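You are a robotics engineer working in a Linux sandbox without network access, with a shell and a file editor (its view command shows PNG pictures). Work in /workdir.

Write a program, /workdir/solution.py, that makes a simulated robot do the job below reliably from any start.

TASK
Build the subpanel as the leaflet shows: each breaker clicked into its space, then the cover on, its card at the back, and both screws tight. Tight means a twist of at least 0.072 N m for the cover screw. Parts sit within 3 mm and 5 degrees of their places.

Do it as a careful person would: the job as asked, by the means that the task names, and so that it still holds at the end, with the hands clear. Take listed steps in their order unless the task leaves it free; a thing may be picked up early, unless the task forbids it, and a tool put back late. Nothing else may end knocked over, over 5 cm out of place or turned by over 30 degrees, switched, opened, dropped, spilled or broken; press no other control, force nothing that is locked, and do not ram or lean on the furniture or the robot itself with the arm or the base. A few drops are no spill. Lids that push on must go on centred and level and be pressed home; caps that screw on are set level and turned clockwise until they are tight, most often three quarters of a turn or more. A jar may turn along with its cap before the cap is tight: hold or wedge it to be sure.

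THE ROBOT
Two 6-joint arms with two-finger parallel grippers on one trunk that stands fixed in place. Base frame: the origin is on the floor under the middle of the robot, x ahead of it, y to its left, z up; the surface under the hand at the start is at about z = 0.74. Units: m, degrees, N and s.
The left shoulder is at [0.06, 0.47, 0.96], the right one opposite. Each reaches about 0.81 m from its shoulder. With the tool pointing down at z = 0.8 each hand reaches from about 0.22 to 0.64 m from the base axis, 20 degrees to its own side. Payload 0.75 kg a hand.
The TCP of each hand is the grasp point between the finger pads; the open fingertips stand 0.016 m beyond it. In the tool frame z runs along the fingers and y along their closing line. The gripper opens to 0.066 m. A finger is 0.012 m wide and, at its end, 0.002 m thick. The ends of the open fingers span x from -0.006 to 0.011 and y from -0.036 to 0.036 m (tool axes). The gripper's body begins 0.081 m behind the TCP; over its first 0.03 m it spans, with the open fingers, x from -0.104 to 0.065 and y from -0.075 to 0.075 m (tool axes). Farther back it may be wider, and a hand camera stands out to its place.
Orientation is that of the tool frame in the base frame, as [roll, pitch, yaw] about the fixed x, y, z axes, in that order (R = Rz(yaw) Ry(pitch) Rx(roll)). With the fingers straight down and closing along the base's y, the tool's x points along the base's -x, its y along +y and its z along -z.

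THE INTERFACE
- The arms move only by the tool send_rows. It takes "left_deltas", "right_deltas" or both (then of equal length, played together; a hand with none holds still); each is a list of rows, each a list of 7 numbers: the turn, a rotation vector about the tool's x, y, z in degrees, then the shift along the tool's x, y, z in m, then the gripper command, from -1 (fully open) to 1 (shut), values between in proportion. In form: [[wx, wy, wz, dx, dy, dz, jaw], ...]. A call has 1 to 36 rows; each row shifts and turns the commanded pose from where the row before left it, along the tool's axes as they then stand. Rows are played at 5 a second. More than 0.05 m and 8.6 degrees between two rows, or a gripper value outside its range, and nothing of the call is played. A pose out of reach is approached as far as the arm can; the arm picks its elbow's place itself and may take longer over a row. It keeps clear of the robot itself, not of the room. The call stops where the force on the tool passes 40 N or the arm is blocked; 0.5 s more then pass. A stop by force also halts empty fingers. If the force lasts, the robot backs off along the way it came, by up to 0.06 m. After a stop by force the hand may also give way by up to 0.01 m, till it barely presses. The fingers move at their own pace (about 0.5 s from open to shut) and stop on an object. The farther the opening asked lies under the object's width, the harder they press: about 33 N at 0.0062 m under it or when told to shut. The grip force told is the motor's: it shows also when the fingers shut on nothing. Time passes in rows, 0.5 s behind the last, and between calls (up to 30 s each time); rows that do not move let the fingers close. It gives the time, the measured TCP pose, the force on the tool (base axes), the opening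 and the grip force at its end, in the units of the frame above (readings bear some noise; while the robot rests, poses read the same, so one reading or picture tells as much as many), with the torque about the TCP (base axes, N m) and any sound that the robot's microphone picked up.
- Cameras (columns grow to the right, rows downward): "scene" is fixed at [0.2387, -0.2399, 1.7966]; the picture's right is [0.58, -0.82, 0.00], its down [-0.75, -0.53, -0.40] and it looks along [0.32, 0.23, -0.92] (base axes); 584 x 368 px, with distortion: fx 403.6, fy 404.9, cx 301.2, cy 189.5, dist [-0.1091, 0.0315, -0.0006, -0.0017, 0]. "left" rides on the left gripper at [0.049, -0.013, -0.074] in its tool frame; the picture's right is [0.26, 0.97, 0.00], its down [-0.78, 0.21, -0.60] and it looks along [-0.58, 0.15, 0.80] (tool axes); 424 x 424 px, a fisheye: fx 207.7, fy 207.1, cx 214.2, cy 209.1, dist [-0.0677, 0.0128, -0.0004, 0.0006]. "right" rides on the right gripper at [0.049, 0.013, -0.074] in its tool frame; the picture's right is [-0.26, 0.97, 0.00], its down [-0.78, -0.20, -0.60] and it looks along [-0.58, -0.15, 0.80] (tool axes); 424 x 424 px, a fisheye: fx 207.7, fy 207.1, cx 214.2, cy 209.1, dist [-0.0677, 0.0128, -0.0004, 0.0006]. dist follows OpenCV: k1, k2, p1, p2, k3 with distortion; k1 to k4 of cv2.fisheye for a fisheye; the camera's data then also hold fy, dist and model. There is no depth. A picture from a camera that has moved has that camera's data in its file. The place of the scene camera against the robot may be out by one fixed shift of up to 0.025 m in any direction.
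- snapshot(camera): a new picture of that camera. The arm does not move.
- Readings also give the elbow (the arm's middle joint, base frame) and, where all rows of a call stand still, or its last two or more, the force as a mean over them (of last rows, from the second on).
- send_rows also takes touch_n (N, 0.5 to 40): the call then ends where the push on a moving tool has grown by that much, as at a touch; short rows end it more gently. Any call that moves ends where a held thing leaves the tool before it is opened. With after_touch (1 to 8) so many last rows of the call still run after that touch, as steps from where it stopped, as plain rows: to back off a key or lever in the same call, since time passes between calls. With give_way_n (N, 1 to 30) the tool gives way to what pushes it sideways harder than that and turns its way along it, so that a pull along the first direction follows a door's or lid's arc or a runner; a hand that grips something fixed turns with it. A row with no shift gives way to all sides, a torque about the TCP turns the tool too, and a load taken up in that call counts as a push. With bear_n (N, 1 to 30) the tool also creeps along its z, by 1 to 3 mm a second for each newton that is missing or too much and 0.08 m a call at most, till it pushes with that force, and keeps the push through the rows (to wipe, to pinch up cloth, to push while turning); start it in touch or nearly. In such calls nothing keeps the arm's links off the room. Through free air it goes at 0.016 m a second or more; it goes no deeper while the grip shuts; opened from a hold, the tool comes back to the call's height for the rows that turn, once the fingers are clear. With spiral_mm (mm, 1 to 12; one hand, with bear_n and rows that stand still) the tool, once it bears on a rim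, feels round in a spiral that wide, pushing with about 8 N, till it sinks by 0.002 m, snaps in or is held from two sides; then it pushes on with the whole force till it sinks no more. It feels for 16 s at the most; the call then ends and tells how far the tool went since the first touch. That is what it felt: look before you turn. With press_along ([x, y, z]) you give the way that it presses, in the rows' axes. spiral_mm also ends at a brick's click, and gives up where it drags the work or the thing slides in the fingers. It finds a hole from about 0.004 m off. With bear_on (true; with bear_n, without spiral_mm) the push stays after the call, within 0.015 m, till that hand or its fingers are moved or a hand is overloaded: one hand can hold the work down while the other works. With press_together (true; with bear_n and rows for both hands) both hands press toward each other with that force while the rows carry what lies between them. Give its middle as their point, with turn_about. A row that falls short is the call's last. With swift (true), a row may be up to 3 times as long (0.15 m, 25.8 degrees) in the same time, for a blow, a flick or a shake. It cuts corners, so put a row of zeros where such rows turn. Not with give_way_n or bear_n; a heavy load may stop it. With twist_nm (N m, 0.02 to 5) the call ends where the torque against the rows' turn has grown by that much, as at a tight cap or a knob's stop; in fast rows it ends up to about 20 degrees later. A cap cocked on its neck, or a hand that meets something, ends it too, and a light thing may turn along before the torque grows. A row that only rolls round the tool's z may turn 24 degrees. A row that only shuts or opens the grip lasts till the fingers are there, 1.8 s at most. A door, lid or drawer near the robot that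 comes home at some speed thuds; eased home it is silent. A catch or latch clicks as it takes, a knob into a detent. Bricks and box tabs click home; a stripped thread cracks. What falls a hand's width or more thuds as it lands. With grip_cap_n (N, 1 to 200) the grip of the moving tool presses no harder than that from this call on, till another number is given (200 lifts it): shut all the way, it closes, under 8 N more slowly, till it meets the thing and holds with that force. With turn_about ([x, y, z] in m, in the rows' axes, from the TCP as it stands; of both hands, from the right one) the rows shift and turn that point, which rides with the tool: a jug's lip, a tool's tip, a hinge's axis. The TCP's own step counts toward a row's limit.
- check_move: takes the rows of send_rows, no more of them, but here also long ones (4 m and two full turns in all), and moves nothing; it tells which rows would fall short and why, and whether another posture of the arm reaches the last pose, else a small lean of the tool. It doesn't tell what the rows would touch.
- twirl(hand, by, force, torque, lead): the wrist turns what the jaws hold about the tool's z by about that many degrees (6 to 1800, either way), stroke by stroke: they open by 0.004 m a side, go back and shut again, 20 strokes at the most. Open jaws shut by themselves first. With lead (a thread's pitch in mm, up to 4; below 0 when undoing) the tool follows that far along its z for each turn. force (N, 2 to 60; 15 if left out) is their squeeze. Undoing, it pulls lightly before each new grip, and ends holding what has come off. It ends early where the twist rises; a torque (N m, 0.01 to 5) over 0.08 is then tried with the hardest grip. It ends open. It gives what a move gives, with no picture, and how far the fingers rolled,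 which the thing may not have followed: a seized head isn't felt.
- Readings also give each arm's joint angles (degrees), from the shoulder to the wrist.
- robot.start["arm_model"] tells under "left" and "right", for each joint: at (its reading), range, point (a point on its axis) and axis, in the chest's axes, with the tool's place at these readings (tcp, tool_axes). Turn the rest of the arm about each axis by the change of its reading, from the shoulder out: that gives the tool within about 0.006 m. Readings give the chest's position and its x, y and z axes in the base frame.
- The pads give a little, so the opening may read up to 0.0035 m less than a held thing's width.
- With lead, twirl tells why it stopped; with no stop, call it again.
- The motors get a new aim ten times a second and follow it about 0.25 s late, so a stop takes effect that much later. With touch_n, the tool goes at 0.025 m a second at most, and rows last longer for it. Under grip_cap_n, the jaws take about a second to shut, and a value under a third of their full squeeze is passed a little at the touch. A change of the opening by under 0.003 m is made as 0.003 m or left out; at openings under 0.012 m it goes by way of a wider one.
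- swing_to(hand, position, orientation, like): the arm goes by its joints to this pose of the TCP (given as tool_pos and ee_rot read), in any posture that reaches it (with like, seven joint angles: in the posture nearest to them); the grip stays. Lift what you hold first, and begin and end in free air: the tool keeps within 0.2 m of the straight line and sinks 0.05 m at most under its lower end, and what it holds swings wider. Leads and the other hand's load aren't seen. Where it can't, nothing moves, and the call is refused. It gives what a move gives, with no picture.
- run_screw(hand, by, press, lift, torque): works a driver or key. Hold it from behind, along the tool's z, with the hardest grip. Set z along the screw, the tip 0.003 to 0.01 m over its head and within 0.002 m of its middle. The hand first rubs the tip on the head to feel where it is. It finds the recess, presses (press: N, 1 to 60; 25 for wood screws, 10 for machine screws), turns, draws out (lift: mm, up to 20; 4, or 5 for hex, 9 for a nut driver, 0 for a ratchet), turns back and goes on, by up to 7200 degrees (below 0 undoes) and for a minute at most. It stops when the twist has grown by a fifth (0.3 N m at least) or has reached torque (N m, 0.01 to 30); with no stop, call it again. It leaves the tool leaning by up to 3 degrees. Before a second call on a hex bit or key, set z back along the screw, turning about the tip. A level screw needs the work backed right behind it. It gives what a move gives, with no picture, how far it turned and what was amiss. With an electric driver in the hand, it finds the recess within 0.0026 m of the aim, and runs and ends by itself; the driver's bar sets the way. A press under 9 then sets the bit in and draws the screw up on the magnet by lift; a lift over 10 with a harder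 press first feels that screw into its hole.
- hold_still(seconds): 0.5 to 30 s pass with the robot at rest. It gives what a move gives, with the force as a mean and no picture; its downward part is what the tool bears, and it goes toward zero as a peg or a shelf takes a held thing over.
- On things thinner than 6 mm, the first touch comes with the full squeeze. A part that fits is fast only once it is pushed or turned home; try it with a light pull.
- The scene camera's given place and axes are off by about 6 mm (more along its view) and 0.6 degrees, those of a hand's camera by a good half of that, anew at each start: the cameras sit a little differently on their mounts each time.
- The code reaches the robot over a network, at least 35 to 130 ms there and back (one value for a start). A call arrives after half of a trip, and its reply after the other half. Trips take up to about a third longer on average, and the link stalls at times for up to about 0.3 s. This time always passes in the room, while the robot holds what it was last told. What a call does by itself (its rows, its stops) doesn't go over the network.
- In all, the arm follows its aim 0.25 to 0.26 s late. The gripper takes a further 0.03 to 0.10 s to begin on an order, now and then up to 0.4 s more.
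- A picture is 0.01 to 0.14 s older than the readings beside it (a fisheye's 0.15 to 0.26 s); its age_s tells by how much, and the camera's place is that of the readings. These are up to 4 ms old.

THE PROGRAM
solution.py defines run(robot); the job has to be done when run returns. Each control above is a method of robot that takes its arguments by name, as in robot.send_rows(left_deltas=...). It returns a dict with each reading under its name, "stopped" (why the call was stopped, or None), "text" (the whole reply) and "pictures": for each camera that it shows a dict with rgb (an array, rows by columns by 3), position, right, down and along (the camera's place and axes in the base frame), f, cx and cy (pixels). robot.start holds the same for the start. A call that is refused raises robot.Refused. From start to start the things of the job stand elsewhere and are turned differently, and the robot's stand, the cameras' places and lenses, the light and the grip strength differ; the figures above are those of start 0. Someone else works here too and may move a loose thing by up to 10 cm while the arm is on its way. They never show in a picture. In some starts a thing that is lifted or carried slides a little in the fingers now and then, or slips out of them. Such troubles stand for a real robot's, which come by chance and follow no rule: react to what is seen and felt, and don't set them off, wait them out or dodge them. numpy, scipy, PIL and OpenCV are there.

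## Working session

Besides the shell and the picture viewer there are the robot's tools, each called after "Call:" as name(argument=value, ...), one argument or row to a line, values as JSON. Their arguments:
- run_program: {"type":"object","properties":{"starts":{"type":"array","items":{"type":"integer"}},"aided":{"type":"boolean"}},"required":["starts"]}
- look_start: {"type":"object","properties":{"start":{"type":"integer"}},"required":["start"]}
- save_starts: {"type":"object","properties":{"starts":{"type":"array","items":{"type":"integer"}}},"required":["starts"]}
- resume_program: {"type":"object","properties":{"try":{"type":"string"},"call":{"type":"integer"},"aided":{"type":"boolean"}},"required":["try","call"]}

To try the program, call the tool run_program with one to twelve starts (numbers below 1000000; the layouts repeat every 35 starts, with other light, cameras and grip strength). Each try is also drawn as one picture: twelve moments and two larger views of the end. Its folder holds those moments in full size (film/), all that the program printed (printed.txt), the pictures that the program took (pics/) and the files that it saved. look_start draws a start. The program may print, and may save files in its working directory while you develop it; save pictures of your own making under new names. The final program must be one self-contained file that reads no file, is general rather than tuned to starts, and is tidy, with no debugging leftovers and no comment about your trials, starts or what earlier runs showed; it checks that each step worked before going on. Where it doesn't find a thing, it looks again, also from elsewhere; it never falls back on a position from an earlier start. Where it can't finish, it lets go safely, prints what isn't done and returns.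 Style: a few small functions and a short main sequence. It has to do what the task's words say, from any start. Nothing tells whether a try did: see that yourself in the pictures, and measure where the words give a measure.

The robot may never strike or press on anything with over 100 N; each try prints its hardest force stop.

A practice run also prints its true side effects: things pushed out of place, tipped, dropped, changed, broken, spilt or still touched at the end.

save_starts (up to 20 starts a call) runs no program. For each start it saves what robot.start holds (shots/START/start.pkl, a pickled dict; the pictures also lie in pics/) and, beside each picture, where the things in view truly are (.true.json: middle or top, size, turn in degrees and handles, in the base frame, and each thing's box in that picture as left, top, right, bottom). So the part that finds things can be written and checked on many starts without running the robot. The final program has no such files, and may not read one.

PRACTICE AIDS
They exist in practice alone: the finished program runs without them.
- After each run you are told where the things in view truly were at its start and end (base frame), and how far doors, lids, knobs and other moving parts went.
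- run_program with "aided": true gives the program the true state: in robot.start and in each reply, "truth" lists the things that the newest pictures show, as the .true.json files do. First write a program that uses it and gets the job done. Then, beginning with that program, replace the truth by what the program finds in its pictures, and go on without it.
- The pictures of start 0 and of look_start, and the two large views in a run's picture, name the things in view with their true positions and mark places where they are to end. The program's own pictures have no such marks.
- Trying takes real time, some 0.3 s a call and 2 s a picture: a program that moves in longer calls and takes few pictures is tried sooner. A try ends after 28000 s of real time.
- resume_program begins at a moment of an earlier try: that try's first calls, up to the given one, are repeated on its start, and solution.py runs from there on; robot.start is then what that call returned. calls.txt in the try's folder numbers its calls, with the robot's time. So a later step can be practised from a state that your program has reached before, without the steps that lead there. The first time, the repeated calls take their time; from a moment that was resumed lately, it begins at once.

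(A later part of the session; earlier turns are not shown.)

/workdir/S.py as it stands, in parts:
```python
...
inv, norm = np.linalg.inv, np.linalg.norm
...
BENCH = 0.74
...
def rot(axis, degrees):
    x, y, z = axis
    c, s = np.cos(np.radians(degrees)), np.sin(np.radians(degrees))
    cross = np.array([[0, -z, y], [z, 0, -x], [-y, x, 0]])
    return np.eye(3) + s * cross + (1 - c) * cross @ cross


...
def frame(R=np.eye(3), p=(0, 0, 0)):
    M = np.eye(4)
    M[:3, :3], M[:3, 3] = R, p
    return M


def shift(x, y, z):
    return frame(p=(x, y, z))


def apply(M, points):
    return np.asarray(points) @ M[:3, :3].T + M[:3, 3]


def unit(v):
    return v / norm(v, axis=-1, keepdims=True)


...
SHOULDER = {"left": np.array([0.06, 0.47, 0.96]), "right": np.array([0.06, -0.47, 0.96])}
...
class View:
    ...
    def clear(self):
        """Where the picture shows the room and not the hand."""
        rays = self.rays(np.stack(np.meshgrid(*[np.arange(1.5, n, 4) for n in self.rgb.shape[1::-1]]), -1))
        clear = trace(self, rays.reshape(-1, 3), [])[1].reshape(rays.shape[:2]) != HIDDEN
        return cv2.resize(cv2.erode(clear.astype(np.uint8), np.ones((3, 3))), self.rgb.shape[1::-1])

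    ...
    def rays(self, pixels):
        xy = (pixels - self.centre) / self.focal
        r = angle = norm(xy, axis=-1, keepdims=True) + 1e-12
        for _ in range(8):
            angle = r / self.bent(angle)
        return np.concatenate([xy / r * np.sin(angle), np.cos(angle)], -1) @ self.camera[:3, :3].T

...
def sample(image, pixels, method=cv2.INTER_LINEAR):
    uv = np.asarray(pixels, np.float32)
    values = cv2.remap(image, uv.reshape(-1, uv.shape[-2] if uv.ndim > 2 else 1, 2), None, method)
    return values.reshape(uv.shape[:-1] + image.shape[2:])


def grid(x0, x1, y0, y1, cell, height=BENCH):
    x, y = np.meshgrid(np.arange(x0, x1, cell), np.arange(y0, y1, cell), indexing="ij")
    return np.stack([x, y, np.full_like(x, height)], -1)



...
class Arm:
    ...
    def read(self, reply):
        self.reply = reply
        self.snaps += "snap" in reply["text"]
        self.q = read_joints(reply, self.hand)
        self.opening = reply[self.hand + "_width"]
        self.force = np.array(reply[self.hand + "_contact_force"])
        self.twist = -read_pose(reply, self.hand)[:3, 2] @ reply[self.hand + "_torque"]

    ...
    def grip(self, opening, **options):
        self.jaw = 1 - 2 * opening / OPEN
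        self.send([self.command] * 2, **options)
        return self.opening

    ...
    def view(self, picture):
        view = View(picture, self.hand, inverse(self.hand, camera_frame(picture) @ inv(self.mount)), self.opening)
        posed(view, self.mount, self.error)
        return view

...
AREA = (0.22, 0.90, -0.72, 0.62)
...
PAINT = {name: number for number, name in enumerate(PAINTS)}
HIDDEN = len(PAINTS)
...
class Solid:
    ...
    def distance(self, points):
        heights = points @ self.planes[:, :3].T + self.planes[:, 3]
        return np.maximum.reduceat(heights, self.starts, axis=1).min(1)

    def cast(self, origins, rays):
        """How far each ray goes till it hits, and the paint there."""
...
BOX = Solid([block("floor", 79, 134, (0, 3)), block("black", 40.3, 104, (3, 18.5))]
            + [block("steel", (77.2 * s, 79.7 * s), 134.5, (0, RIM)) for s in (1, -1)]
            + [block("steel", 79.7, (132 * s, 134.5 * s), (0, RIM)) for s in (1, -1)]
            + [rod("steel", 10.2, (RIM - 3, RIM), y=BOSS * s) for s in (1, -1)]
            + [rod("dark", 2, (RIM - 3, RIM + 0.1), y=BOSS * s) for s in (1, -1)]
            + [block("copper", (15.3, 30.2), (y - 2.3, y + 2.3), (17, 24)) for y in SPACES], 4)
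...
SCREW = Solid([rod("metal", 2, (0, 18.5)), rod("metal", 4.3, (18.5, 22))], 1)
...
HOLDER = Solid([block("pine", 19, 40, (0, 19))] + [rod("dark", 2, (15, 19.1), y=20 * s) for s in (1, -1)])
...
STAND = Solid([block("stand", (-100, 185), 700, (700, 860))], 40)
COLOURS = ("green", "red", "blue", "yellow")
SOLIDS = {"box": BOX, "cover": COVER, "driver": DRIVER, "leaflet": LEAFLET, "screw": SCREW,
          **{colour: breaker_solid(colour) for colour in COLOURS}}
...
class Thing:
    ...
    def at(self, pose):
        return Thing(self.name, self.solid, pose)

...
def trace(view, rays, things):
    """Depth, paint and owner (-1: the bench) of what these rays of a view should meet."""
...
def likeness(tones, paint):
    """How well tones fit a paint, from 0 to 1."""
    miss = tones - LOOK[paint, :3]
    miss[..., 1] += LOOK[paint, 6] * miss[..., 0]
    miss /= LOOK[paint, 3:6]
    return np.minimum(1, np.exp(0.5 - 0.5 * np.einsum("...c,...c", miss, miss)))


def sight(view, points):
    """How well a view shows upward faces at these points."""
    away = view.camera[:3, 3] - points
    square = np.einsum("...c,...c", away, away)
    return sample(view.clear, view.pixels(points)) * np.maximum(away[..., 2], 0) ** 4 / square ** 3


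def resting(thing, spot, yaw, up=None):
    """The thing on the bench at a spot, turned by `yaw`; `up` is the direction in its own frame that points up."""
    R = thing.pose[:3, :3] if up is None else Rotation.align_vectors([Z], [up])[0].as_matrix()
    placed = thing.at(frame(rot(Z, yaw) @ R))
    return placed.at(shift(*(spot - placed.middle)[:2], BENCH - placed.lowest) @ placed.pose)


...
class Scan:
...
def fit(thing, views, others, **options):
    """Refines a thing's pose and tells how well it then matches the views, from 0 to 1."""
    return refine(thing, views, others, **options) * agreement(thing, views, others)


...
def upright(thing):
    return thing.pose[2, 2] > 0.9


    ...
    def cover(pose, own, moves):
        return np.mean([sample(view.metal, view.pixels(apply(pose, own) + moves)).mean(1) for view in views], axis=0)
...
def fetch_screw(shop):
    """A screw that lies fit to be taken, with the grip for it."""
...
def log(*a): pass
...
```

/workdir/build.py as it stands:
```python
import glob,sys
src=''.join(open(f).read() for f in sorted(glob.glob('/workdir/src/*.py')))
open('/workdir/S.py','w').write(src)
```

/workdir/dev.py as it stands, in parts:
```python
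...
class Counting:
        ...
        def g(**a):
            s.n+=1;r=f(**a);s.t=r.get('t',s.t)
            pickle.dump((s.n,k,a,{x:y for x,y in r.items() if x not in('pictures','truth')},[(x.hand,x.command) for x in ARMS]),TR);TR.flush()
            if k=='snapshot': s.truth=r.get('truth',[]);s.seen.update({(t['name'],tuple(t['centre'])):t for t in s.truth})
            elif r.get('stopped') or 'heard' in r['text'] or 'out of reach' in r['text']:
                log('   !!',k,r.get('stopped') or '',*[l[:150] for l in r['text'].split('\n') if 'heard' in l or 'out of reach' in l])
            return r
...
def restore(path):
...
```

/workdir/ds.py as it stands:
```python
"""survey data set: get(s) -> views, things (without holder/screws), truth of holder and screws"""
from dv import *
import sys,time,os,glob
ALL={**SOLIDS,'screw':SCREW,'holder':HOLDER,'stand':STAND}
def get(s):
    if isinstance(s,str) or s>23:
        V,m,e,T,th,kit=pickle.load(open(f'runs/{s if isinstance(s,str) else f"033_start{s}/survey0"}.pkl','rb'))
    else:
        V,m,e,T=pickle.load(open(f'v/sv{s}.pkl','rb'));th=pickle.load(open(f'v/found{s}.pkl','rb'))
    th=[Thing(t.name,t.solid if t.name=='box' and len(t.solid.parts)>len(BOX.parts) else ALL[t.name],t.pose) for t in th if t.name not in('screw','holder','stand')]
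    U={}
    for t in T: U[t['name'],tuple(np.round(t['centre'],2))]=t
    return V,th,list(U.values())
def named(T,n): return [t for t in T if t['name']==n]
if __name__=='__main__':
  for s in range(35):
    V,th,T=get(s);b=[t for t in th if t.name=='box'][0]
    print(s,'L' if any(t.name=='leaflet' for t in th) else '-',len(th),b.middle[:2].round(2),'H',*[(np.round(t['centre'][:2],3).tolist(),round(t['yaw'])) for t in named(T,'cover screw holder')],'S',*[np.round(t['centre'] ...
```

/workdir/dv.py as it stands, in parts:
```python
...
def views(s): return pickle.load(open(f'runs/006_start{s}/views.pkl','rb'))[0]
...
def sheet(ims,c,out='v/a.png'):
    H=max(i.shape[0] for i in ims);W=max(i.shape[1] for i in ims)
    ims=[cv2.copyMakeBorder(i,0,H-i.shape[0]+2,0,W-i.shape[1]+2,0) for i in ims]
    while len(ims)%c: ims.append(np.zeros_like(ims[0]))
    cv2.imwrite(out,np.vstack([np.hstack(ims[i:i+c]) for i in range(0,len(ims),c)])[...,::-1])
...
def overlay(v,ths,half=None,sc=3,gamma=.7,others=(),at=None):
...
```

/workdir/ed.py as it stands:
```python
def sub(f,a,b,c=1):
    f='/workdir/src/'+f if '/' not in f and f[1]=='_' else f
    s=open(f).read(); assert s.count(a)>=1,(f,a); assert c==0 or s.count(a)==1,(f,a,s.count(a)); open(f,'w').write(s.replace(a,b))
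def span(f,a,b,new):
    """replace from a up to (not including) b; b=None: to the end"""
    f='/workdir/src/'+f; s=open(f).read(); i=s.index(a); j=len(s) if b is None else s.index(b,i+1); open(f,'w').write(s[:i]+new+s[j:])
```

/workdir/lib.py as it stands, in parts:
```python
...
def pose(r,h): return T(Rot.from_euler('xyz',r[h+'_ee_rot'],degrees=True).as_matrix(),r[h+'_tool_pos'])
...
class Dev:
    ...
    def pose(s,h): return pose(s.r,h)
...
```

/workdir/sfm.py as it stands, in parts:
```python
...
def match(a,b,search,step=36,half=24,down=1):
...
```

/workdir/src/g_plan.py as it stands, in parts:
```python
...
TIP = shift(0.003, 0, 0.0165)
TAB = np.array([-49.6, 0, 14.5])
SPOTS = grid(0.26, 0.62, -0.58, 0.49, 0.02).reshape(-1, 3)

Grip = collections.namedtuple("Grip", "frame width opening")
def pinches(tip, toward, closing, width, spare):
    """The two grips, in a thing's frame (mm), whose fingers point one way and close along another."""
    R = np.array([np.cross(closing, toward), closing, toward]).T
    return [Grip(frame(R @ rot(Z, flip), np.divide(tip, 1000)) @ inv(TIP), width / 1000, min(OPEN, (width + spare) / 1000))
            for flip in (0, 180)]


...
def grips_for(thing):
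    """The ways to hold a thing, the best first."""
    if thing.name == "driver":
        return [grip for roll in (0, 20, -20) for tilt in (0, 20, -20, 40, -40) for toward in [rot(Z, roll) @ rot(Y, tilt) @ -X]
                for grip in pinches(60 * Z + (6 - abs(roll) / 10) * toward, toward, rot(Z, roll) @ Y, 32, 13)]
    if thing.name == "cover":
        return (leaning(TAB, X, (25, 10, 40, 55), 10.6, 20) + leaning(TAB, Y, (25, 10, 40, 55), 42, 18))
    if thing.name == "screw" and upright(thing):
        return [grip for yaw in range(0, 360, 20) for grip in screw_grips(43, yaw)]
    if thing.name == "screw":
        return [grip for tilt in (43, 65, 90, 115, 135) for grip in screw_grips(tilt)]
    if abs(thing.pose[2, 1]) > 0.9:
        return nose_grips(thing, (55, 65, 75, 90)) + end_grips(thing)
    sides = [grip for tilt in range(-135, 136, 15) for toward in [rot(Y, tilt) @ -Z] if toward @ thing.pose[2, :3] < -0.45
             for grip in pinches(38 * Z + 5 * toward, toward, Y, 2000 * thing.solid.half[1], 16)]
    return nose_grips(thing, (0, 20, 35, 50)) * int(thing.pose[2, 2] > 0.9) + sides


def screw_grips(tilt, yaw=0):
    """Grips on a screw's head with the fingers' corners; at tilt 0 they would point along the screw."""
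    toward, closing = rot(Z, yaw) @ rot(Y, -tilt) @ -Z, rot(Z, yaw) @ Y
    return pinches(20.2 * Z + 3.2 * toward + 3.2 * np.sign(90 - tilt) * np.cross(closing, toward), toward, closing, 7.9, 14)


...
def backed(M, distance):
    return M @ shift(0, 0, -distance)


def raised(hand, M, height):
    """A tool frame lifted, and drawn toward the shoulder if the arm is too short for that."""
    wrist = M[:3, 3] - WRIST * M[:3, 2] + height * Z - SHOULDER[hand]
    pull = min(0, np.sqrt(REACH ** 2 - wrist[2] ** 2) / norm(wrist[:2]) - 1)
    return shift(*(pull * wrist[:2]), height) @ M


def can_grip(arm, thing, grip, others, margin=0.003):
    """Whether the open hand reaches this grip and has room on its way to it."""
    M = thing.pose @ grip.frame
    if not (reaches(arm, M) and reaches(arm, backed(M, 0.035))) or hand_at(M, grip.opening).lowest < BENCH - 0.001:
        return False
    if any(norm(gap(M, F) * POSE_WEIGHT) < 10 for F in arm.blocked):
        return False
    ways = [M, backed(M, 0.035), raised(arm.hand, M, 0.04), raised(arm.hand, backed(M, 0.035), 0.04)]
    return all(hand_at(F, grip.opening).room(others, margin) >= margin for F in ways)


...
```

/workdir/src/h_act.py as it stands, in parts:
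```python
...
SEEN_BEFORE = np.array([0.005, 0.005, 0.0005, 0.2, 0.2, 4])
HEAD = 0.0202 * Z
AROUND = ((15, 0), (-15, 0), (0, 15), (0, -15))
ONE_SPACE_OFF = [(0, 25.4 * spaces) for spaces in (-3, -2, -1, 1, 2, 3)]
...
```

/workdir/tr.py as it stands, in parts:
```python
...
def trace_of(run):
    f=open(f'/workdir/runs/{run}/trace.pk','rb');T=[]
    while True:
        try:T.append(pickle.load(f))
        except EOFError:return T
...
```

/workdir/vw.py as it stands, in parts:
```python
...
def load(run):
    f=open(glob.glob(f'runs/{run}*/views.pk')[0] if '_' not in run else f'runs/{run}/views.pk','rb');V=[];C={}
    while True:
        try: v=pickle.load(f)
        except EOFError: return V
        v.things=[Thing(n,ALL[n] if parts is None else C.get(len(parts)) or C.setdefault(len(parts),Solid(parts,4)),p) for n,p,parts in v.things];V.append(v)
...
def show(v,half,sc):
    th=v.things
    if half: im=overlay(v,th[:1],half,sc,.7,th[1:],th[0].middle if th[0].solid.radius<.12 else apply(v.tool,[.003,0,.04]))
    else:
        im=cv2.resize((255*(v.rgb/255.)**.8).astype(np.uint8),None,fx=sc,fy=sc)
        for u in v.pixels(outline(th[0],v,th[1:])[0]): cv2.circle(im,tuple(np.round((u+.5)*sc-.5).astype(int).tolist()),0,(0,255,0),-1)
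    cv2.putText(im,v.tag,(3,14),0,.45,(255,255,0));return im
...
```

```bash
cd /workdir; export OMP_NUM_THREADS=1; cat > t_f.py <<'E'
from ds import *
SS={'l':np.array([.06,.47]),'r':np.array([.06,-.47])}
for s in range(35):
    V,th,T=get(s)
    out=[]
    for t in named(T,'cover screw'):
        c=t['centre']
        r=[np.linalg.norm(np.array(c[:2])-SS[k]) for k in 'rl']
        out.append(f"({c[0]:.2f},{c[1]:.2f}) {min(r):.3f}{'rl'[int(np.argmin(r))]}{'^' if c[2]>.75 else ''}")
    print(s,*out,end=' | ')
E
python3 t_f.py
```

```text
0 (0.74,-0.45) 0.683r (0.61,-0.34) 0.564r | 1 (0.50,-0.32) 0.464r (0.71,-0.35) 0.658r | 2 (0.72,-0.42) 0.658r (0.65,-0.52) 0.590r | 3 (0.58,-0.42) 0.527r (0.66,-0.44) 0.605r^ | 4 (0.54,-0.41) 0.483r (0.72,-0.38) 0.664r | 5 (0.48,-0.48) 0.418r (0.69,-0.36) 0.640r | 6 (0.51,-0.33) 0.473r (0.68,-0.40) 0.625r | 7 (0.47,-0.31) 0.441r (0.59,-0.38) 0.543r | 8 (0.45,-0.44) 0.395r (0.61,-0.55) 0.557r | 9 (0.50,-0.30) 0.476r (0.62,-0.55) 0.563r | 10 (0.48,-0.47) 0.416r (0.57,-0.51) 0.510r | 11 (0.67,-0.33) 0.623r (0.66,-0.40) 0.600r | 12 (0.54,-0.27) 0.521r (0.72,-0.39) 0.667r | 13 (0.49,-0.35) 0.452r (0.70,-0.29) 0.660r | 14 (0.53,-0.43) 0.475r (0.57,-0.39) 0.517r | 15 (0.53,-0.39) 0.477r (0.66,-0.48) 0.603r | 16 (0.65,-0.36) 0.598r (0.69,-0.32) 0.651r | 17 (0.50,-0.37) 0.456r (0.47,-0.46) 0.410r | 18 (0.76,-0.37) 0.702r (0.60,-0.52) 0.547r | 19 (0.62,-0.48) 0.562r^ (0.68,-0.46) 0.621r | 20 (0.74,-0.39) 0.683r (0.69,-0.32) 0.644r | 21 (0.55,-0.36) 0.503r^ (0.55,-0.52) 0.487r | 22 (0.64,-0.33) 0.595r (0.57,-0.44) 0.508r | 23 (0.50,-0.35) 0.452r (0.63,-0.46) 0.572r | 24 (0.68,-0.50) 0.623r (0.64,-0.58) 0.593r | 25 (0.60,-0.42) 0.538r (0.51,-0.45) 0.448r | 26 (0.50,-0.37) 0.452r (0.53,-0.39) 0.475r | 27 (0.56,-0.38) 0.505r (0.69,-0.46) 0.635r | 28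 (0.64,-0.33) 0.600r (0.68,-0.39) 0.624r | 29 (0.58,-0.33) 0.537r (0.68,-0.34) 0.633r^ | 30 (0.55,-0.26) 0.533r (0.42,-0.20) 0.445r | 31 (0.55,-0.27) 0.528r (0.67,-0.25) 0.646r | 32 (0.48,-0.37) 0.435r (0.61,-0.54) 0.552r | 33 (0.54,-0.32) 0.501r (0.70,-0.39) 0.647r | 34 (0.55,-0.42) 0.488r (0.60,-0.24) 0.583r | 
```

```bash
cd /workdir; export OMP_NUM_THREADS=1; python3 - <<'E'
from ed import *
sub('g_plan.py','''        return [grip for tilt in (43, 65, 90, 115, 135) for grip in screw_grips(tilt)]
''','''        return [grip._replace(frame=shift(*HEAD) @ frame(rot(thing.pose[2, :3], skew)) @ shift(*-HEAD) @ grip.frame)
                for skew in (0, 25, -25, 45, -45, 65, -65) for tilt in (43, 65, 90, 115, 130, 33) for grip in screw_grips(tilt)]
''')
sub('h_act.py','HEAD = 0.0202 * Z\n','')
sub('g_plan.py','TAB = np.array([-49.6, 0, 14.5])\n','TAB = np.array([-49.6, 0, 14.5])\nHEAD = 0.0202 * Z\n')
sub('g_plan.py','''    return pinches(20.2 * Z + 3.2''','''    return pinches(1000 * HEAD + 3.2''')
sub('g_plan.py','''    ways = [M, backed(M, 0.035), raised(arm.hand, M, 0.04), raised(arm.hand, backed(M, 0.035), 0.04)]
''','''    others = [other for other in others if not (other.name == "holder" and thing.name == "screw" and upright(thing))]
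    ways = [M, backed(M, 0.035), raised(arm.hand, M, 0.04), raised(arm.hand, backed(M, 0.035), 0.04)]
''')
E
python3 build.py; cat > t_dry.py <<'E'
import dev,S,sys
from dev import *
from ds import get,named
shop0=dev.restore('035_start12/cp_in-1')
ev=[]
def take(shop,arm,t,g): 
    M=t.pose@g.frame;ev.append(f"{arm.hand[0]}skew{np.degrees(np.arcsin(abs(M[:3,1]@t.pose[:3,2]))):.0f}");return g
def put(shop,arm,t,g,p): t.pose=p.pose
S.take,S.put=take,put
S.draw_near=lambda *a: False
rng=np.random.default_rng(0)
for s in range(35):
    V,th,T=get(s);h=named(T,'cover screw holder')[0]
    base=[t for t in shop0.things if t.name in('box','driver','stand')]+[t for t in th if t.name=='leaflet']
    base.append(Thing('holder',HOLDER,frame(rot(Z,h['yaw']+90),[*h['centre'][:2],BENCH])))
    out=[]
    for c in [np.array(t['centre']) for t in named(T,'cover screw')]:
        if norm(c[:2]-SHOULDER['right'][:2])<0.6 and c[2]<.75: continue
        res=[]
        for yaw in (range(0,360,30) if c[2]<.75 else [0]):
            sc=resting(Thing('screw',SCREW,frame(rot(Y,82))),c,yaw) if c[2]<.75 else Thing('screw',SCREW,shift(*c[:2],BENCH+.009))
            shop0.things=[t.at(t.pose) for t in base]+[sc];ev.clear()
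            try: S.fetch_screw(shop0);res.append(''.join(e[5:] for e in ev) or '-')
            except Setback: res.append('X')
        out.append(f"{norm(c[:2]-SHOULDER['right'][:2]):.3f} "+' '.join(res))
    if out: print(s,' || '.join(out),flush=True)
E
time python3 t_dry.py
```

```text
0 0.683 0 25 44 64 44 0 - - 25 64 44 25
1 0.658 0 0 25 44 25 - - - 0 44 44 0
2 0.658 0 0 25 44 25 - 0 - 25 44 25 0
3 0.605 -
4 0.664 0 0 25 44 25 - - - 25 44 44 25
5 0.640 0 0 0 25 25 - 0 - - 25 25 0
6 0.625 0 0 0 25 25 - 0 - - 25 25 0
11 0.623 0 0 0 25 25 - 0 - - 25 25 0
12 0.667 0 0 25 44 25 - - - 25 44 44 25
13 0.660 0 0 25 44 44 0 - - - 44 44 0
15 0.603 0 0 0 25 0 0 0 - - 25 0 0
16 0.651 0 0 0 25 25 - - - - 25 25 0
18 0.702 25 0 64 64 44 25 - 0 25 64 44 25
19 0.562 - || 0.621 0 0 0 25 - - 0 0 0 25 0 0
20 0.683 0 0 25 44 44 0 - - 25 44 44 25 || 0.644 0 0 0 25 25 - - - - 25 25 0
21 0.503 -
24 0.623 0 0 0 25 - - 0 - 0 25 0 0
27 0.635 0 0 25 44 0 - 0 - 0 44 25 0
28 0.600 0 0 0 25 0 - 0 0 - 0 0 0 || 0.624 0 0 0 25 25 - 0 - - 25 25 0
29 0.633 -
31 0.646 0 0 0 25 64 25 - 0 - 25 44 25
33 0.647 0 0 25 44 25 - 0 - 0 44 25 0
real	0m6.460s
user	0m6.030s
sys	0m0.378s
```

```bash
cd /workdir; export OMP_NUM_THREADS=1; cat tr.py; cat > t_slip.py <<'E'
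import glob,re,sys
from tr import *
for d in sorted(glob.glob('runs/0[3-9][0-9]_start*')):
    if d[5:8]<sys.argv[1]: continue
    try: L=open(d+'/log.txt').read().split('\n')
    except: continue
    last=None;n=0;out=[]
    for l in L:
        m=re.match(r'\[(\d+) (\d+)s\] taken (\w+)',l)
        if m: last=m.groups();n+=1
        if last and ('left the tool' in l or 'not in the fingers' in l):
            m=re.match(r'\[(\d+) (\d+)s\]',l);p=''
            try:
                T=[t for t in trace_of(d[5:]) if t[0]==int(m.group(1))][0];h='left' if 'left_deltas' in T[2] else 'right';p=[round(x,2) for x in T[3][h+'_tool_pos']]
            except Exception as e: pass
            out.append(f"{last[2]}+{int(m.group(2))-int(last[1])}s{'' if 'left the' in l else '(found empty)'}{p}");last=None
    if n>3: print(d[5:],n,*out)
E
python3 t_slip.py 031
```

```text
from S import *
import pickle,re,glob
np.set_printoptions(precision=3,suppress=True,linewidth=200)
def trace_of(run):
    f=open(f'/workdir/runs/{run}/trace.pk','rb');T=[]
    while True:
        try:T.append(pickle.load(f))
        except EOFError:return T
def rows_frames(e):
    n,k,a,r,cmd=e
    hand='left' if 'left_deltas' in a else 'right'
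    if not cmd: return hand,None
    M=forward(hand,dict(cmd)[hand]);F=[]
    for row in a[hand+'_deltas']:
        M=M@frame(turn(row[:3]),row[3:6]);F.append(M)
    return hand,F
031_start0 17 green+3s
031_start2 19 red+5s red+2s
033_start29 7 green+18s[0.3, 0.0, 0.85]
033_start31 6
033_start32 5
033_start33 4
034_start0 23 driver+3s[0.49, -0.05, 0.84] green+2s[0.66, -0.33, 0.88] blue+3s[0.46, -0.2, 0.94] red+87s[0.48, -0.09, 0.92]
034_start1 20 blue+3s[0.34, 0.26, 0.84] blue+2s[0.34, 0.27, 0.84]
034_start10 27
034_start12 19
034_start16 24
034_start3 23 green+8s[0.59, -0.27, 0.88] cover+74s[0.28, -0.08, 0.86]
034_start5 23
034_start7 26 red+2s[0.38, -0.28, 0.86] red+2s[0.49, -0.08, 0.94] cover+16s[0.43, 0.3, 0.83] cover+26s(found empty)
035_start10 25 screw+182s[0.32, -0.21, 0.84]
035_start12 21 blue+2s[0.48, 0.04, 0.94]
035_start14 24 screw+0s(found empty)[0.43, -0.42, 0.76] screw+189s[0.31, -0.2, 0.84]
035_start19 22 green+3s[0.59, -0.29, 0.89] cover+3s[0.42, 0.26, 0.9]
035_start2 16 blue+4s[0.43, -0.17, 0.94] blue+18s[0.49, -0.1, 0.87]
035_start21 23
035_start5 23
035_start9 30 red+3s[0.46, 0.19, 0.94] screw+255s[0.31, -0.22, 0.84]Traceback (most recent call last):
  File "/workdir/t_slip.py", line 16, in <module>
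    out.append(f"{last[2]}+{int(m.group(2))-int(last[1])}s{'' if 'left the' in l else '(found empty)'}{p}");last=None
                                ^^^^^^^
AttributeError: 'NoneType' object has no attribute 'group'
```

```bash
cd /workdir; export OMP_NUM_THREADS=1; cat vw.py | head -40; cat > t_f.py <<'E'
from S import *
import pickle,glob
for r in ('033_start29','034_start1','034_start3','034_start7','043_start9','035_start2','034_start0','035_start14','035_start5'):
    for f in sorted(glob.glob(f'runs/{r}/survey*.pkl')):
        V,m,e,T,th,kit=pickle.load(open(f,'rb'))
        miss=collections.Counter(k.name for k in kit)-collections.Counter(t.name for t in th)
        if miss: print(f[5:],len(V),dict(miss),[(t['name'][:12],np.round(t['centre'],3).tolist(),t['tilt']) for t in T if any({'driver':'screwdriver','cover':'panel cover','screw':'zz'}.get(k,k) in t['name'] for k in miss)][:3])
E
python3 t_f.py | cut -c1-250
```

```text
"""vw.py RUN cols half scale sel...   (sel: view numbers, a-b ranges or words; half 0 = whole picture)"""
from dv import *
import sys,glob
ALL={**SOLIDS,'screw':SCREW,'holder':HOLDER,'stand':STAND}
def load(run):
    f=open(glob.glob(f'runs/{run}*/views.pk')[0] if '_' not in run else f'runs/{run}/views.pk','rb');V=[];C={}
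    while True:
        try: v=pickle.load(f)
        except EOFError: return V
        v.things=[Thing(n,ALL[n] if parts is None else C.get(len(parts)) or C.setdefault(len(parts),Solid(parts,4)),p) for n,p,parts in v.things];V.append(v)
def chosen(V,sel):
    ok=lambda i,v,k:(int(k.split('-')[0])<=i<=int(k.split('-')[-1])) if k[0].isdigit() else k in v.tag
    return [v for i,v in enumerate(V) if not sel or any(ok(i,v,k) for k in sel)]
def show(v,half,sc):
    th=v.things
    if half: im=overlay(v,th[:1],half,sc,.7,th[1:],th[0].middle if th[0].solid.radius<.12 else apply(v.tool,[.003,0,.04]))
    else:
        im=cv2.resize((255*(v.rgb/255.)**.8).astype(np.uint8),None,fx=sc,fy=sc)
        for u in v.pixels(outline(th[0],v,th[1:])[0]): cv2.circle(im,tuple(np.round((u+.5)*sc-.5).astype(int).tolist()),0,(0,255,0),-1)
    cv2.putText(im,v.tag,(3,14),0,.45,(255,255,0));return im
if __name__=='__main__':
    sheet([show(v,int(sys.argv[3]),eval(sys.argv[4])) for v in chosen(load(sys.argv[1]),sys.argv[5:])],int(sys.argv[2]))
033_start29/survey2.pkl 72 {'green': 1} []
034_start1/survey4.pkl 72 {'box': 1, 'cover': 1} [('panel cover', [0.64, 0.417, 0.756], 0), ('subpanel box', [0.317, -0.073, 0.777], 0), ('panel cover', [0.577, 0.356, 0.756], 0)]
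034_start1/survey5.pkl 72 {'box': 1, 'cover': 1} [('panel cover', [0.317, -0.071, 0.821], 0), ('subpanel box', [0.317, -0.072, 0.777], 0), ('cable staple', [0.87, -0.52, 0.755], 0)]
034_start3/survey2.pkl 24 {'driver': 1} [('panel screwd', [0.417, -0.093, 0.755], 0), ('panel screwd', [0.274, -0.581, 0.779], 5), ('panel screwd', [0.267, -0.575, 0.755], 0)]
034_start3/survey4.pkl 24 {'driver': 1} [('panel screwd', [0.267, -0.575, 0.755], 0)]
034_start3/survey5.pkl 24 {'driver': 1} [('panel screwd', [0.267, -0.575, 0.755], 0)]
034_start3/survey6.pkl 72 {'box': 1, 'cover': 1} [('panel cover', [0.741, 0.255, 0.756], 0), ('subpanel box', [0.322, -0.094, 0.777], 0), ('panel cover', [0.651, 0.266, 0.757], 0)]
034_start3/survey7.pkl 72 {'box': 1, 'cover': 1} [('panel cover', [0.323, -0.094, 0.821], 0), ('subpanel box', [0.323, -0.094, 0.777], 0), ('cable staple', [0.87, -0.62, 0.755], 0)]
043_start9/survey1.pkl 24 {'driver': 1} [('panel screwd', [0.515, 0.0, 0.756], 43), ('panel screwd', [0.438, 0.142, 0.779], 43), ('panel screwd', [0.443, 0.142, 0.756], 43)]
043_start9/survey2.pkl 24 {'driver': 1} [('panel screwd', [0.302, -0.03, 0.821], 94)]
035_start2/survey2.pkl 24 {'driver': 1} [('panel screwd', [0.266, -0.579, 0.755], 0)]
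035_start2/survey3.pkl 24 {'driver': 1} [('panel screwd', [0.266, -0.579, 0.755], 0)]
035_start2/survey4.pkl 24 {'driver': 1} [('panel screwd', [0.266, -0.579, 0.755], 0)]
035_start2/survey5.pkl 24 {'driver': 1} [('panel screwd', [0.266, -0.579, 0.755], 0)]
035_start14/survey1.pkl 24 {'driver': 1} [('panel screwd', [0.433, -0.091, 0.755], 0), ('panel screwd', [0.284, -0.576, 0.782], 0), ('panel screwd', [0.283, -0.57, 0.755], 0)]
035_start14/survey10.pkl 24 {'driver': 1} [('panel screwd', [0.283, -0.57, 0.755], 0)]
035_start14/survey2.pkl 24 {'driver': 1} [('panel screwd', [0.283, -0.57, 0.755], 0)]
035_start14/survey3.pkl 24 {'driver': 1} [('panel screwd', [0.283, -0.57, 0.755], 0)]
035_start14/survey4.pkl 24 {'driver': 1} [('panel screwd', [0.283, -0.57, 0.755], 0)]
035_start14/survey5.pkl 24 {'driver': 1} [('panel screwd', [0.283, -0.57, 0.755], 0)]
035_start14/survey6.pkl 24 {'driver': 1} [('panel screwd', [0.283, -0.57, 0.755], 0)]
035_start14/survey7.pkl 24 {'driver': 1} [('panel screwd', [0.283, -0.57, 0.755], 0)]
035_start14/survey8.pkl 24 {'driver': 1} [('panel screwd', [0.283, -0.57, 0.755], 0)]
035_start14/survey9.pkl 24 {'driver': 1} [('panel screwd', [0.283, -0.57, 0.755], 0)]
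035_start5/survey1.pkl 48 {'driver': 1} [('panel screwd', [0.438, -0.062, 0.755], 0), ('panel screwd', [0.286, -0.578, 0.781], 2), ('panel screwd', [0.28, -0.569, 0.755], 0)]
035_start5/survey2.pkl 24 {'driver': 1} [('panel screwd', [0.28, -0.569, 0.755], 0)]
035_start5/survey3.pkl 24 {'driver': 1} [('panel screwd', [0.28, -0.569, 0.755], 0)]
035_start5/survey4.pkl 24 {'driver': 1} [('panel screwd', [0.28, -0.569, 0.755], 0)]
```

```bash
cd /workdir; export OMP_NUM_THREADS=1; cat > src/f_hunt.py <<'E'


# ---------------------------------------------------------------- finding a part that lies anyhow

FREE = np.array([0.006, 0.006, 0.006, 8, 8, 8])
BEARINGS = unit(np.array([v for v in itertools.product(range(-2, 3), repeat=3) if np.abs(v).max() == 2], float))


class Surprise:
    """What a view shows that the known things don't explain: for each paint, the log odds that a pixel has it instead."""

    def __init__(self, view, things):
        pixels = np.stack(np.meshgrid(*[np.arange(1.0, n, 3) for n in view.rgb.shape[1::-1]]), -1)
        depth, paint, owner = (a.reshape(pixels.shape[:2]) for a in trace(view, view.rays(pixels).reshape(-1, 3), things))
        known = (paint < HIDDEN) & ~np.isin(owner, [k for k, thing in enumerate(things) if thing.name == "leaflet"])
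        fits = np.log(0.1 + likeness(sample(view.tones, pixels)[..., None, :], np.arange(HIDDEN)))
        nearby = cv2.dilate(np.uint8(paint[..., None] == np.arange(HIDDEN)), np.ones((3, 3)))
        self.odds = (fits - np.where(nearby, fits, -2.3).max(-1, keepdims=True)) * known[..., None]
        self.view, self.depth = view, depth * known

    def at(self, points, paints):
        """The odds for these paints at these points, weighted by how large they show."""
        u, v = np.moveaxis(np.clip(self.view.pixels(points) / 3, 0, np.array(self.depth.shape[::-1]) - 1).astype(int), -1, 0)
        away = norm(points - self.view.camera[:3, 3], axis=-1)
        return self.odds[v, u, paints] * (away < self.depth[v, u] + 0.004) / (away ** 2 + 0.01)


@functools.lru_cache(None)
def aspects(solid):
    """For each bearing, points of a solid that show from there, their paints and the area that they cover."""
    screen, found = grid(*[-solid.radius, solid.radius] * 2, solid.radius / 30, 2 * solid.radius).reshape(-1, 3), []
    for bearing in BEARINGS:
        origins = solid.middle + Rotation.align_vectors([bearing], [Z])[0].apply(screen)
        depth, paint = solid.cast(origins, -bearing[None])
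        hits = np.flatnonzero(np.isfinite(depth))
        some = hits[np.linspace(0, len(hits) - 1, 89).astype(int)]
        found.append((origins[some] - depth[some, None] * bearing, paint[some], len(hits)))
    return [np.array(column) for column in zip(*found)]


def evidence(solid, turns, middles, surprises):
    """How much better each of these poses of a solid explains the views."""
    (points, paints, areas), R, total = aspects(solid), turns.as_matrix(), 0
    for surprise in surprises:
        k = (np.einsum("ni,nij->nj", surprise.view.camera[:3, 3] - middles, R) @ BEARINGS.T).argmax(1)
        shown = (points[k] - solid.middle) @ R.transpose(0, 2, 1) + middles[:, None]
        total = total + areas[k] * surprise.at(shown, paints[k]).mean(1)
    return total


def marking(part):
    return PAINT[part.name if part.name in COLOURS else "orange"]


def hints(surprises, part, area, cell):
    """Points where the views agree on unexplained paint of the part's marking, the likeliest first."""
    points = np.stack([grid(*area, cell, height) for height in np.arange(BENCH + 0.004, BENCH + 0.15, cell)]).reshape(-1, 3)
    votes = sum(np.maximum(surprise.at(points, marking(part)), 0) ** 0.5 for surprise in surprises)
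    return points[np.argsort(-votes)[:np.count_nonzero(votes > 0.6 * votes.max())]]


def search(surprises, part, spot):
    """Poses of a part near a spot that explain the views best, found by random trial."""
    chance, solid, (points, paints, _) = np.random.default_rng(), part.solid, aspects(part.solid)
    anchors = hints(surprises, part, np.repeat(spot[:2], 2) + [-0.04, 0.04] * 2, 0.004)
    turns = Rotation.random(20000)
    turns = turns[turns.as_matrix()[:, 2, 2] > (0.4 if part.name == "cover" else -1)][:6000]
    middles = chance.choice(np.vstack([anchors, spot]), 6000) - turns.apply(chance.choice(points[paints == marking(part)], 6000) - solid.middle)
    scores = evidence(solid, turns, middles, surprises)
    for count, size in zip(np.geomspace(200, 5, 24).astype(int), np.geomspace(0.012, 0.0015, 24)):
        parents = np.argsort(-scores)[:count].repeat(1 + 600 // count).reshape(count, -1)
        steps = size * chance.normal(size=parents.shape + (6,)) * chance.random(parents.shape + (1,))
        steps[:, 0] = 0
        turns = Rotation.from_rotvec(steps.reshape(-1, 6)[:, 3:] * 1.5 / solid.radius) * turns[parents.ravel()]
        middles = middles[parents.ravel()] + steps.reshape(-1, 6)[:, :3]
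        scores = evidence(solid, turns, middles, surprises)
        best = scores.reshape(count, -1).argmax(1) + parents.shape[1] * np.arange(count)
        turns, middles, scores = turns[best], middles[best], scores[best]
    return [part.at(frame(R, middle - R @ solid.middle)) for R, middle in zip(turns.as_matrix(), middles)]
E
python3 build.py; cat > t_h.py <<'E'
from dv import *
import sys,time
ALL={**SOLIDS,'screw':SCREW,'holder':HOLDER,'stand':STAND}
def fix(th): return [Thing(t.name,t.solid if t.name=='box' and len(t.solid.parts)>len(BOX.parts) else ALL[t.name],t.pose) for t in th]
def case(r,n,name):
    V,m,e,T,th,kit=pickle.load(open(f'runs/{r}/survey{n}.pkl','rb'));th=fix(th);V=V[:24]
    if not any(t.name=='box' for t in th):
        t=[t for t in T if t['name']=='subpanel box'][-1]
        th.append([k for k in kit if k.name=='box'][0].at(frame(rot(Z,t['yaw']+90),[*t['centre'][:2],BENCH])))
    return V,th,T,Thing(name,ALL[name],np.eye(4))
if __name__=='__main__':
  ims=[]
  for r,n,name in (('033_start29',2,'green'),('034_start1',5,'cover'),('043_start9',2,'driver'),('035_start14',3,'driver')):
    V,th,T,part=case(r,n,name);t0=time.time()
    U=[Surprise(v,th) for v in V];t1=time.time()
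    H=hints(U,part,AREA,0.008);t2=time.time()
    W=sorted(U,key=lambda u:-sight(u.view,H[:1]).mean())[:6]
    O=search(W,part,H[0]);t3=time.time()
    sc=[fit(o,[u.view for u in W],th,loose=FREE) for o in O];o=O[int(np.argmax(sc))]
    print(r,len(H),H[0],np.round(sc,2),o.middle,o.pose[2,:3],np.diff([t0,t1,t2,t3,time.time()]).round(1))
    ims+=[overlay(u.view,[o],90,1.6,.7,th,o.middle) for u in W[:4]]
  sheet(ims,4)
E
rm -f v/a.png; python3 t_h.py
```

```text
033_start29 75 [0.34  0.008 0.832] [0.34 0.35 0.47 0.38 0.25] [ 0.311  -0.0022  0.8037] [0.1395 0.0248 0.9899] [1.1 0.8 1.7 0.7]Traceback (most recent call last):
  File "/workdir/t_h.py", line 21, in <module>
    ims+=[overlay(u.view,[o],90,1.6,.7,th,o.middle) for u in W[:4]]
          ~~~~~~~^^^^^^^^^^^^^^^^^^^^^^^^^^^^^^^^^^
  File "/workdir/dv.py", line 50, in overlay
    im=cv2.warpAffine(v.rgb,np.array([[sc,0,(half-c[0])*sc],[0,sc,(half-c[1])*sc]],float),(2*half*sc,2*half*sc),flags=cv2.INTER_CUBIC)
cv2.error: OpenCV(4.12.0) :-1: error: (-5:Bad argument) in function 'warpAffine'
> Overload resolution failed:
>  - Can't parse 'dsize'. Sequence item with index 0 has a wrong type
>  - Can't parse 'dsize'. Sequence item with index 0 has a wrong type
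```

```bash
cd /workdir; export OMP_NUM_THREADS=1; sed -i 's/90,1.6,.7/80,2,.7/' t_h.py; rm -f v/a.png; python3 t_h.py
```

```text
033_start29 75 [0.34  0.008 0.832] [0.36 0.37 0.25 0.32 0.22] [ 0.3109 -0.0024  0.8034] [ 0.5417 -0.0219  0.8403] [1.1 0.8 1.8 0.7]Traceback (most recent call last):
  File "/workdir/t_h.py", line 18, in <module>
    O=search(W,part,H[0]);t3=time.time()
  File "/workdir/S.py", line 992, in search
    middles = chance.choice(np.vstack([anchors, spot]), 6000) - turns.apply(chance.choice(points[paints == marking(part)], 6000) - solid.middle)
                                                                ~~~~~~~~~~~^^^^^^^^^^^^^^^^^^^^^^^^^^^^^^^^^^^^^^^^^^^^^^^^^^^^^^^^^^^^^^^^^^^^^
  File "scipy/spatial/transform/_rotation.pyx", line 2588, in scipy.spatial.transform._rotation.Rotation.apply
ValueError: Expected equal numbers of rotations and vectors , or a single rotation, or a single vector, got 5985 rotations and 6000 vectors.
```

View /workdir/v/a.png

```text
The path /workdir/v/a.png does not exist. Please provide a valid path.
```

```bash
cd /workdir; export OMP_NUM_THREADS=1; sed -i 's/Rotation.random(20000)/Rotation.random(24000)/' src/f_hunt.py; python3 build.py; rm -f v/a.png; python3 t_h.py
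```

```text
033_start29 75 [0.34  0.008 0.832] [0.36 0.37 0.22 0.38 0.38] [ 0.3116 -0.0029  0.8027] [ 0.5092 -0.0011  0.8606] [1.1 0.7 1.9 0.7]
034_start1 172 [0.38  0.136 0.744] [0.11 0.1  0.06 0.11 0.02] [0.3119 0.0055 0.7035] [-0.5118  0.398   0.7614] [1.3 0.7 2.  2.3]
043_start9 469 [ 0.836 -0.592  0.768] [0.09 0.07 0.09 0.09 0.1 ] [ 0.8666 -0.5736  0.7858] [-0.1016 -0.688   0.7186] [1.1 0.6 1.7 0.3]
035_start14 1252 [0.66  0.576 0.832] [0.01 0.02 0.01 0.02 0.01] [0.692  0.5861 0.9359] [-0.6039  0.041  -0.796 ] [1.1 0.6 1.5 0.3]
```

View /workdir/v/a.png

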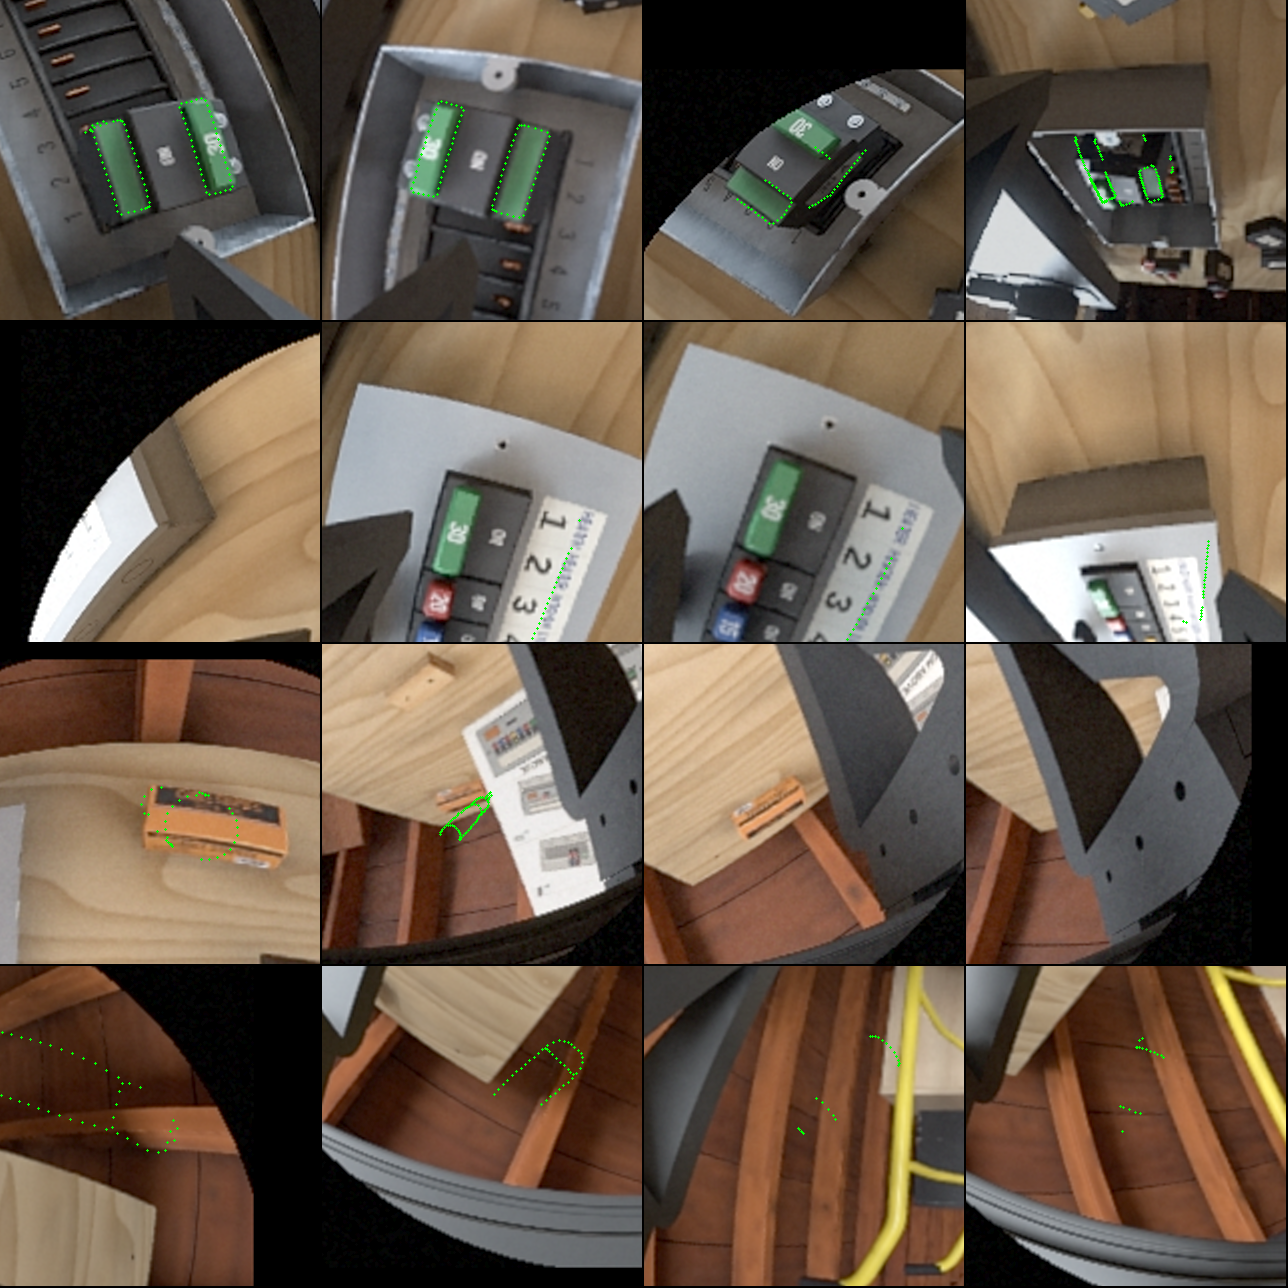

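```bash
cd /workdir; export OMP_NUM_THREADS=1; python3 - <<'E'
from ed import *
span('f_hunt.py','def marking(part):',None,'''def guesses(solid, surprises, cells, chance, count=2000):
    """Random poses of a solid, each with a point of one of its paints in a cell where the views agree on that paint."""
    points, paints, _ = aspects(solid)
    for paint in np.unique(paints):
        votes = sum(np.clip(surprise.at(cells, paint), -10, 20) for surprise in surprises)
        anchors = cells[np.argsort(-votes)[(600 * chance.random(count) ** 3).astype(int)]]
        turns = Rotation.random(count, chance)
        yield turns, anchors - turns.apply(chance.choice(points[paints == paint], count) - solid.middle)


def search(part, views, things, spot, cell=0.005):
    """The pose near a spot, clear of the known things, in which a part explains the views best; and how well it fits."""
    chance, solid, surprises = np.random.default_rng(), part.solid, [Surprise(view, things) for view in views]
    area = np.repeat(spot[:2], 2) + [-0.17, 0.17] * 2
    cells = np.stack([grid(*area, cell, height) for height in BENCH + cell * np.arange(-1, 32)], 2)
    taken = (cells[..., 2] < BENCH) | np.array([np.any([thing.solid.distance(apply(inv(thing.pose), row.reshape(-1, 3))) < 0
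                                                        for thing in things], 0) for row in cells]).reshape(cells.shape[:3])

    def rated(turns, middles):
        inner = (solid.inner[::3] - solid.middle) @ turns.as_matrix().transpose(0, 2, 1) + middles[:, None]
        index = np.clip(np.round((inner - cells[0, 0, 0]) / cell).astype(int), 0, np.array(taken.shape) - 1)
        clash = taken[tuple(np.moveaxis(index, -1, 0))].mean(1)
        return (evidence(solid, turns, middles, surprises) + 2e4) * np.exp(-3 * clash)
    turns, middles = zip(*guesses(solid, surprises, cells[~taken], chance))
    turns, middles = Rotation.concatenate(turns), np.vstack(middles)
    scores = rated(turns, middles)
    for count, size in zip(np.geomspace(300, 6, 36).astype(int), np.geomspace(0.4, 0.04, 36)):
        parents = np.argsort(-scores)[:count].repeat(1 + 900 // count).reshape(count, -1)
        steps = size * chance.normal(size=parents.shape + (6,)) * chance.random(parents.shape + (1,))
        steps[:, 0] = 0
        turns = Rotation.from_rotvec(steps.reshape(-1, 6)[:, 3:]) * turns[parents.ravel()]
        middles = middles[parents.ravel()] + 0.03 * steps.reshape(-1, 6)[:, :3]
        scores = rated(turns, middles)
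        best = scores.reshape(count, -1).argmax(1) + parents.shape[1] * np.arange(count)
        turns, middles, scores = turns[best], middles[best], scores[best]
    options = [part.at(frame(R, middle - R @ solid.middle)) for R, middle in zip(turns.as_matrix(), middles)]
    log("search", scores.round())
    return max(((fit(option, views, things, loose=FREE), option) for option in options), key=lambda hit: hit[0])
''')
E
python3 build.py; python3 - <<'E'
s=open('/workdir/t_h.py').read()
s=s[:s.index("  for r,n,name in")]+'''  import S;S.log=print
  for r,n,name,spot in (('033_start29',2,'green',(.3,0,.8)),('034_start1',5,'cover',(.33,-.05,.8)),('043_start9',2,'driver',(.32,-.06,.8)),('035_start14',3,'driver',(.28,-.57,.76))):
    V,th,T,part=case(r,n,name);spot=np.array(spot)
    W=sorted(V,key=lambda v:-sight(v,spot+grid(-.1,.11,-.1,.11,.05,0).reshape(-1,3)).mean())[:6]
    for k in range(2):
        t0=time.time();sc,o=search(part,W,th,spot)
        print(r,np.round(sc,2),o.middle,o.pose[2,:3],round(time.time()-t0,1),[(t['name'],t['centre'],t['tilt']) for t in T if norm(t['centre']-o.middle)<.03][-2:])
    ims+=[overlay(v,[o],120,1,.7,th,o.middle) for v in W[:4]]
  sheet(ims,4)
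'''
open('/workdir/t_h.py','w').write(s)
E
rm -f v/a.png; python3 t_h.py
```

```text
search [89258. 86733. 85908. 86825. 81712. 80241.]
033_start29 0.53 [ 0.3108 -0.0029  0.8054] [0.1131 0.0047 0.9936] 5.0 [('double breaker', [0.304, -0.001, 0.811], 0), ('double breaker', [0.305, -0.002, 0.804], 5)]
search [86696. 84616. 84098. 81858. 80283. 79444.]
033_start29 0.53 [ 0.3108 -0.0029  0.8054] [0.1124 0.0046 0.9937] 4.6 [('double breaker', [0.304, -0.001, 0.811], 0), ('double breaker', [0.305, -0.002, 0.804], 5)]
search [42938. 40344. 40252. 37766. 37392. 36610.]
034_start1 0.72 [ 0.3164 -0.0764  0.8   ] [ 0.002  -0.0082 -1.    ] 8.2 [('single breaker', [0.318, -0.084, 0.794], 0), ('subpanel box', [0.317, -0.072, 0.777], 0)]
search [44905. 41554. 40963. 39228. 38884. 38631.]
034_start1 0.71 [ 0.3163 -0.0757  0.8012] [ 0.0105 -0.0014 -0.9999] 8.0 [('single breaker', [0.318, -0.084, 0.794], 0), ('subpanel box', [0.317, -0.072, 0.777], 0)]
search [24196. 24141. 24082. 24007. 23955. 23933.]
043_start9 0.43 [ 0.2241 -0.0755  0.8702] [ 0.9045  0.0771 -0.4194] 5.0 []
search [24339. 24222. 24141. 24142. 24070. 24022.]
043_start9 0.41 [ 0.226  -0.0781  0.8718] [ 0.8692 -0.2326 -0.4364] 4.6 []
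search [24827. 24806. 24763. 24512. 24478. 24442.]
035_start14 0.25 [ 0.2765 -0.5759  0.7474] [ 0.2506  0.9659 -0.0647] 4.4 [('panel screwdriver', [0.283, -0.57, 0.755], 0)]
search [24792. 24699. 24569. 24561. 24480. 24471.]
035_start14 0.25 [ 0.2758 -0.5762  0.7457] [ 0.7804 -0.6233 -0.0497] 4.3 [('panel screwdriver', [0.283, -0.57, 0.755], 0)]
```

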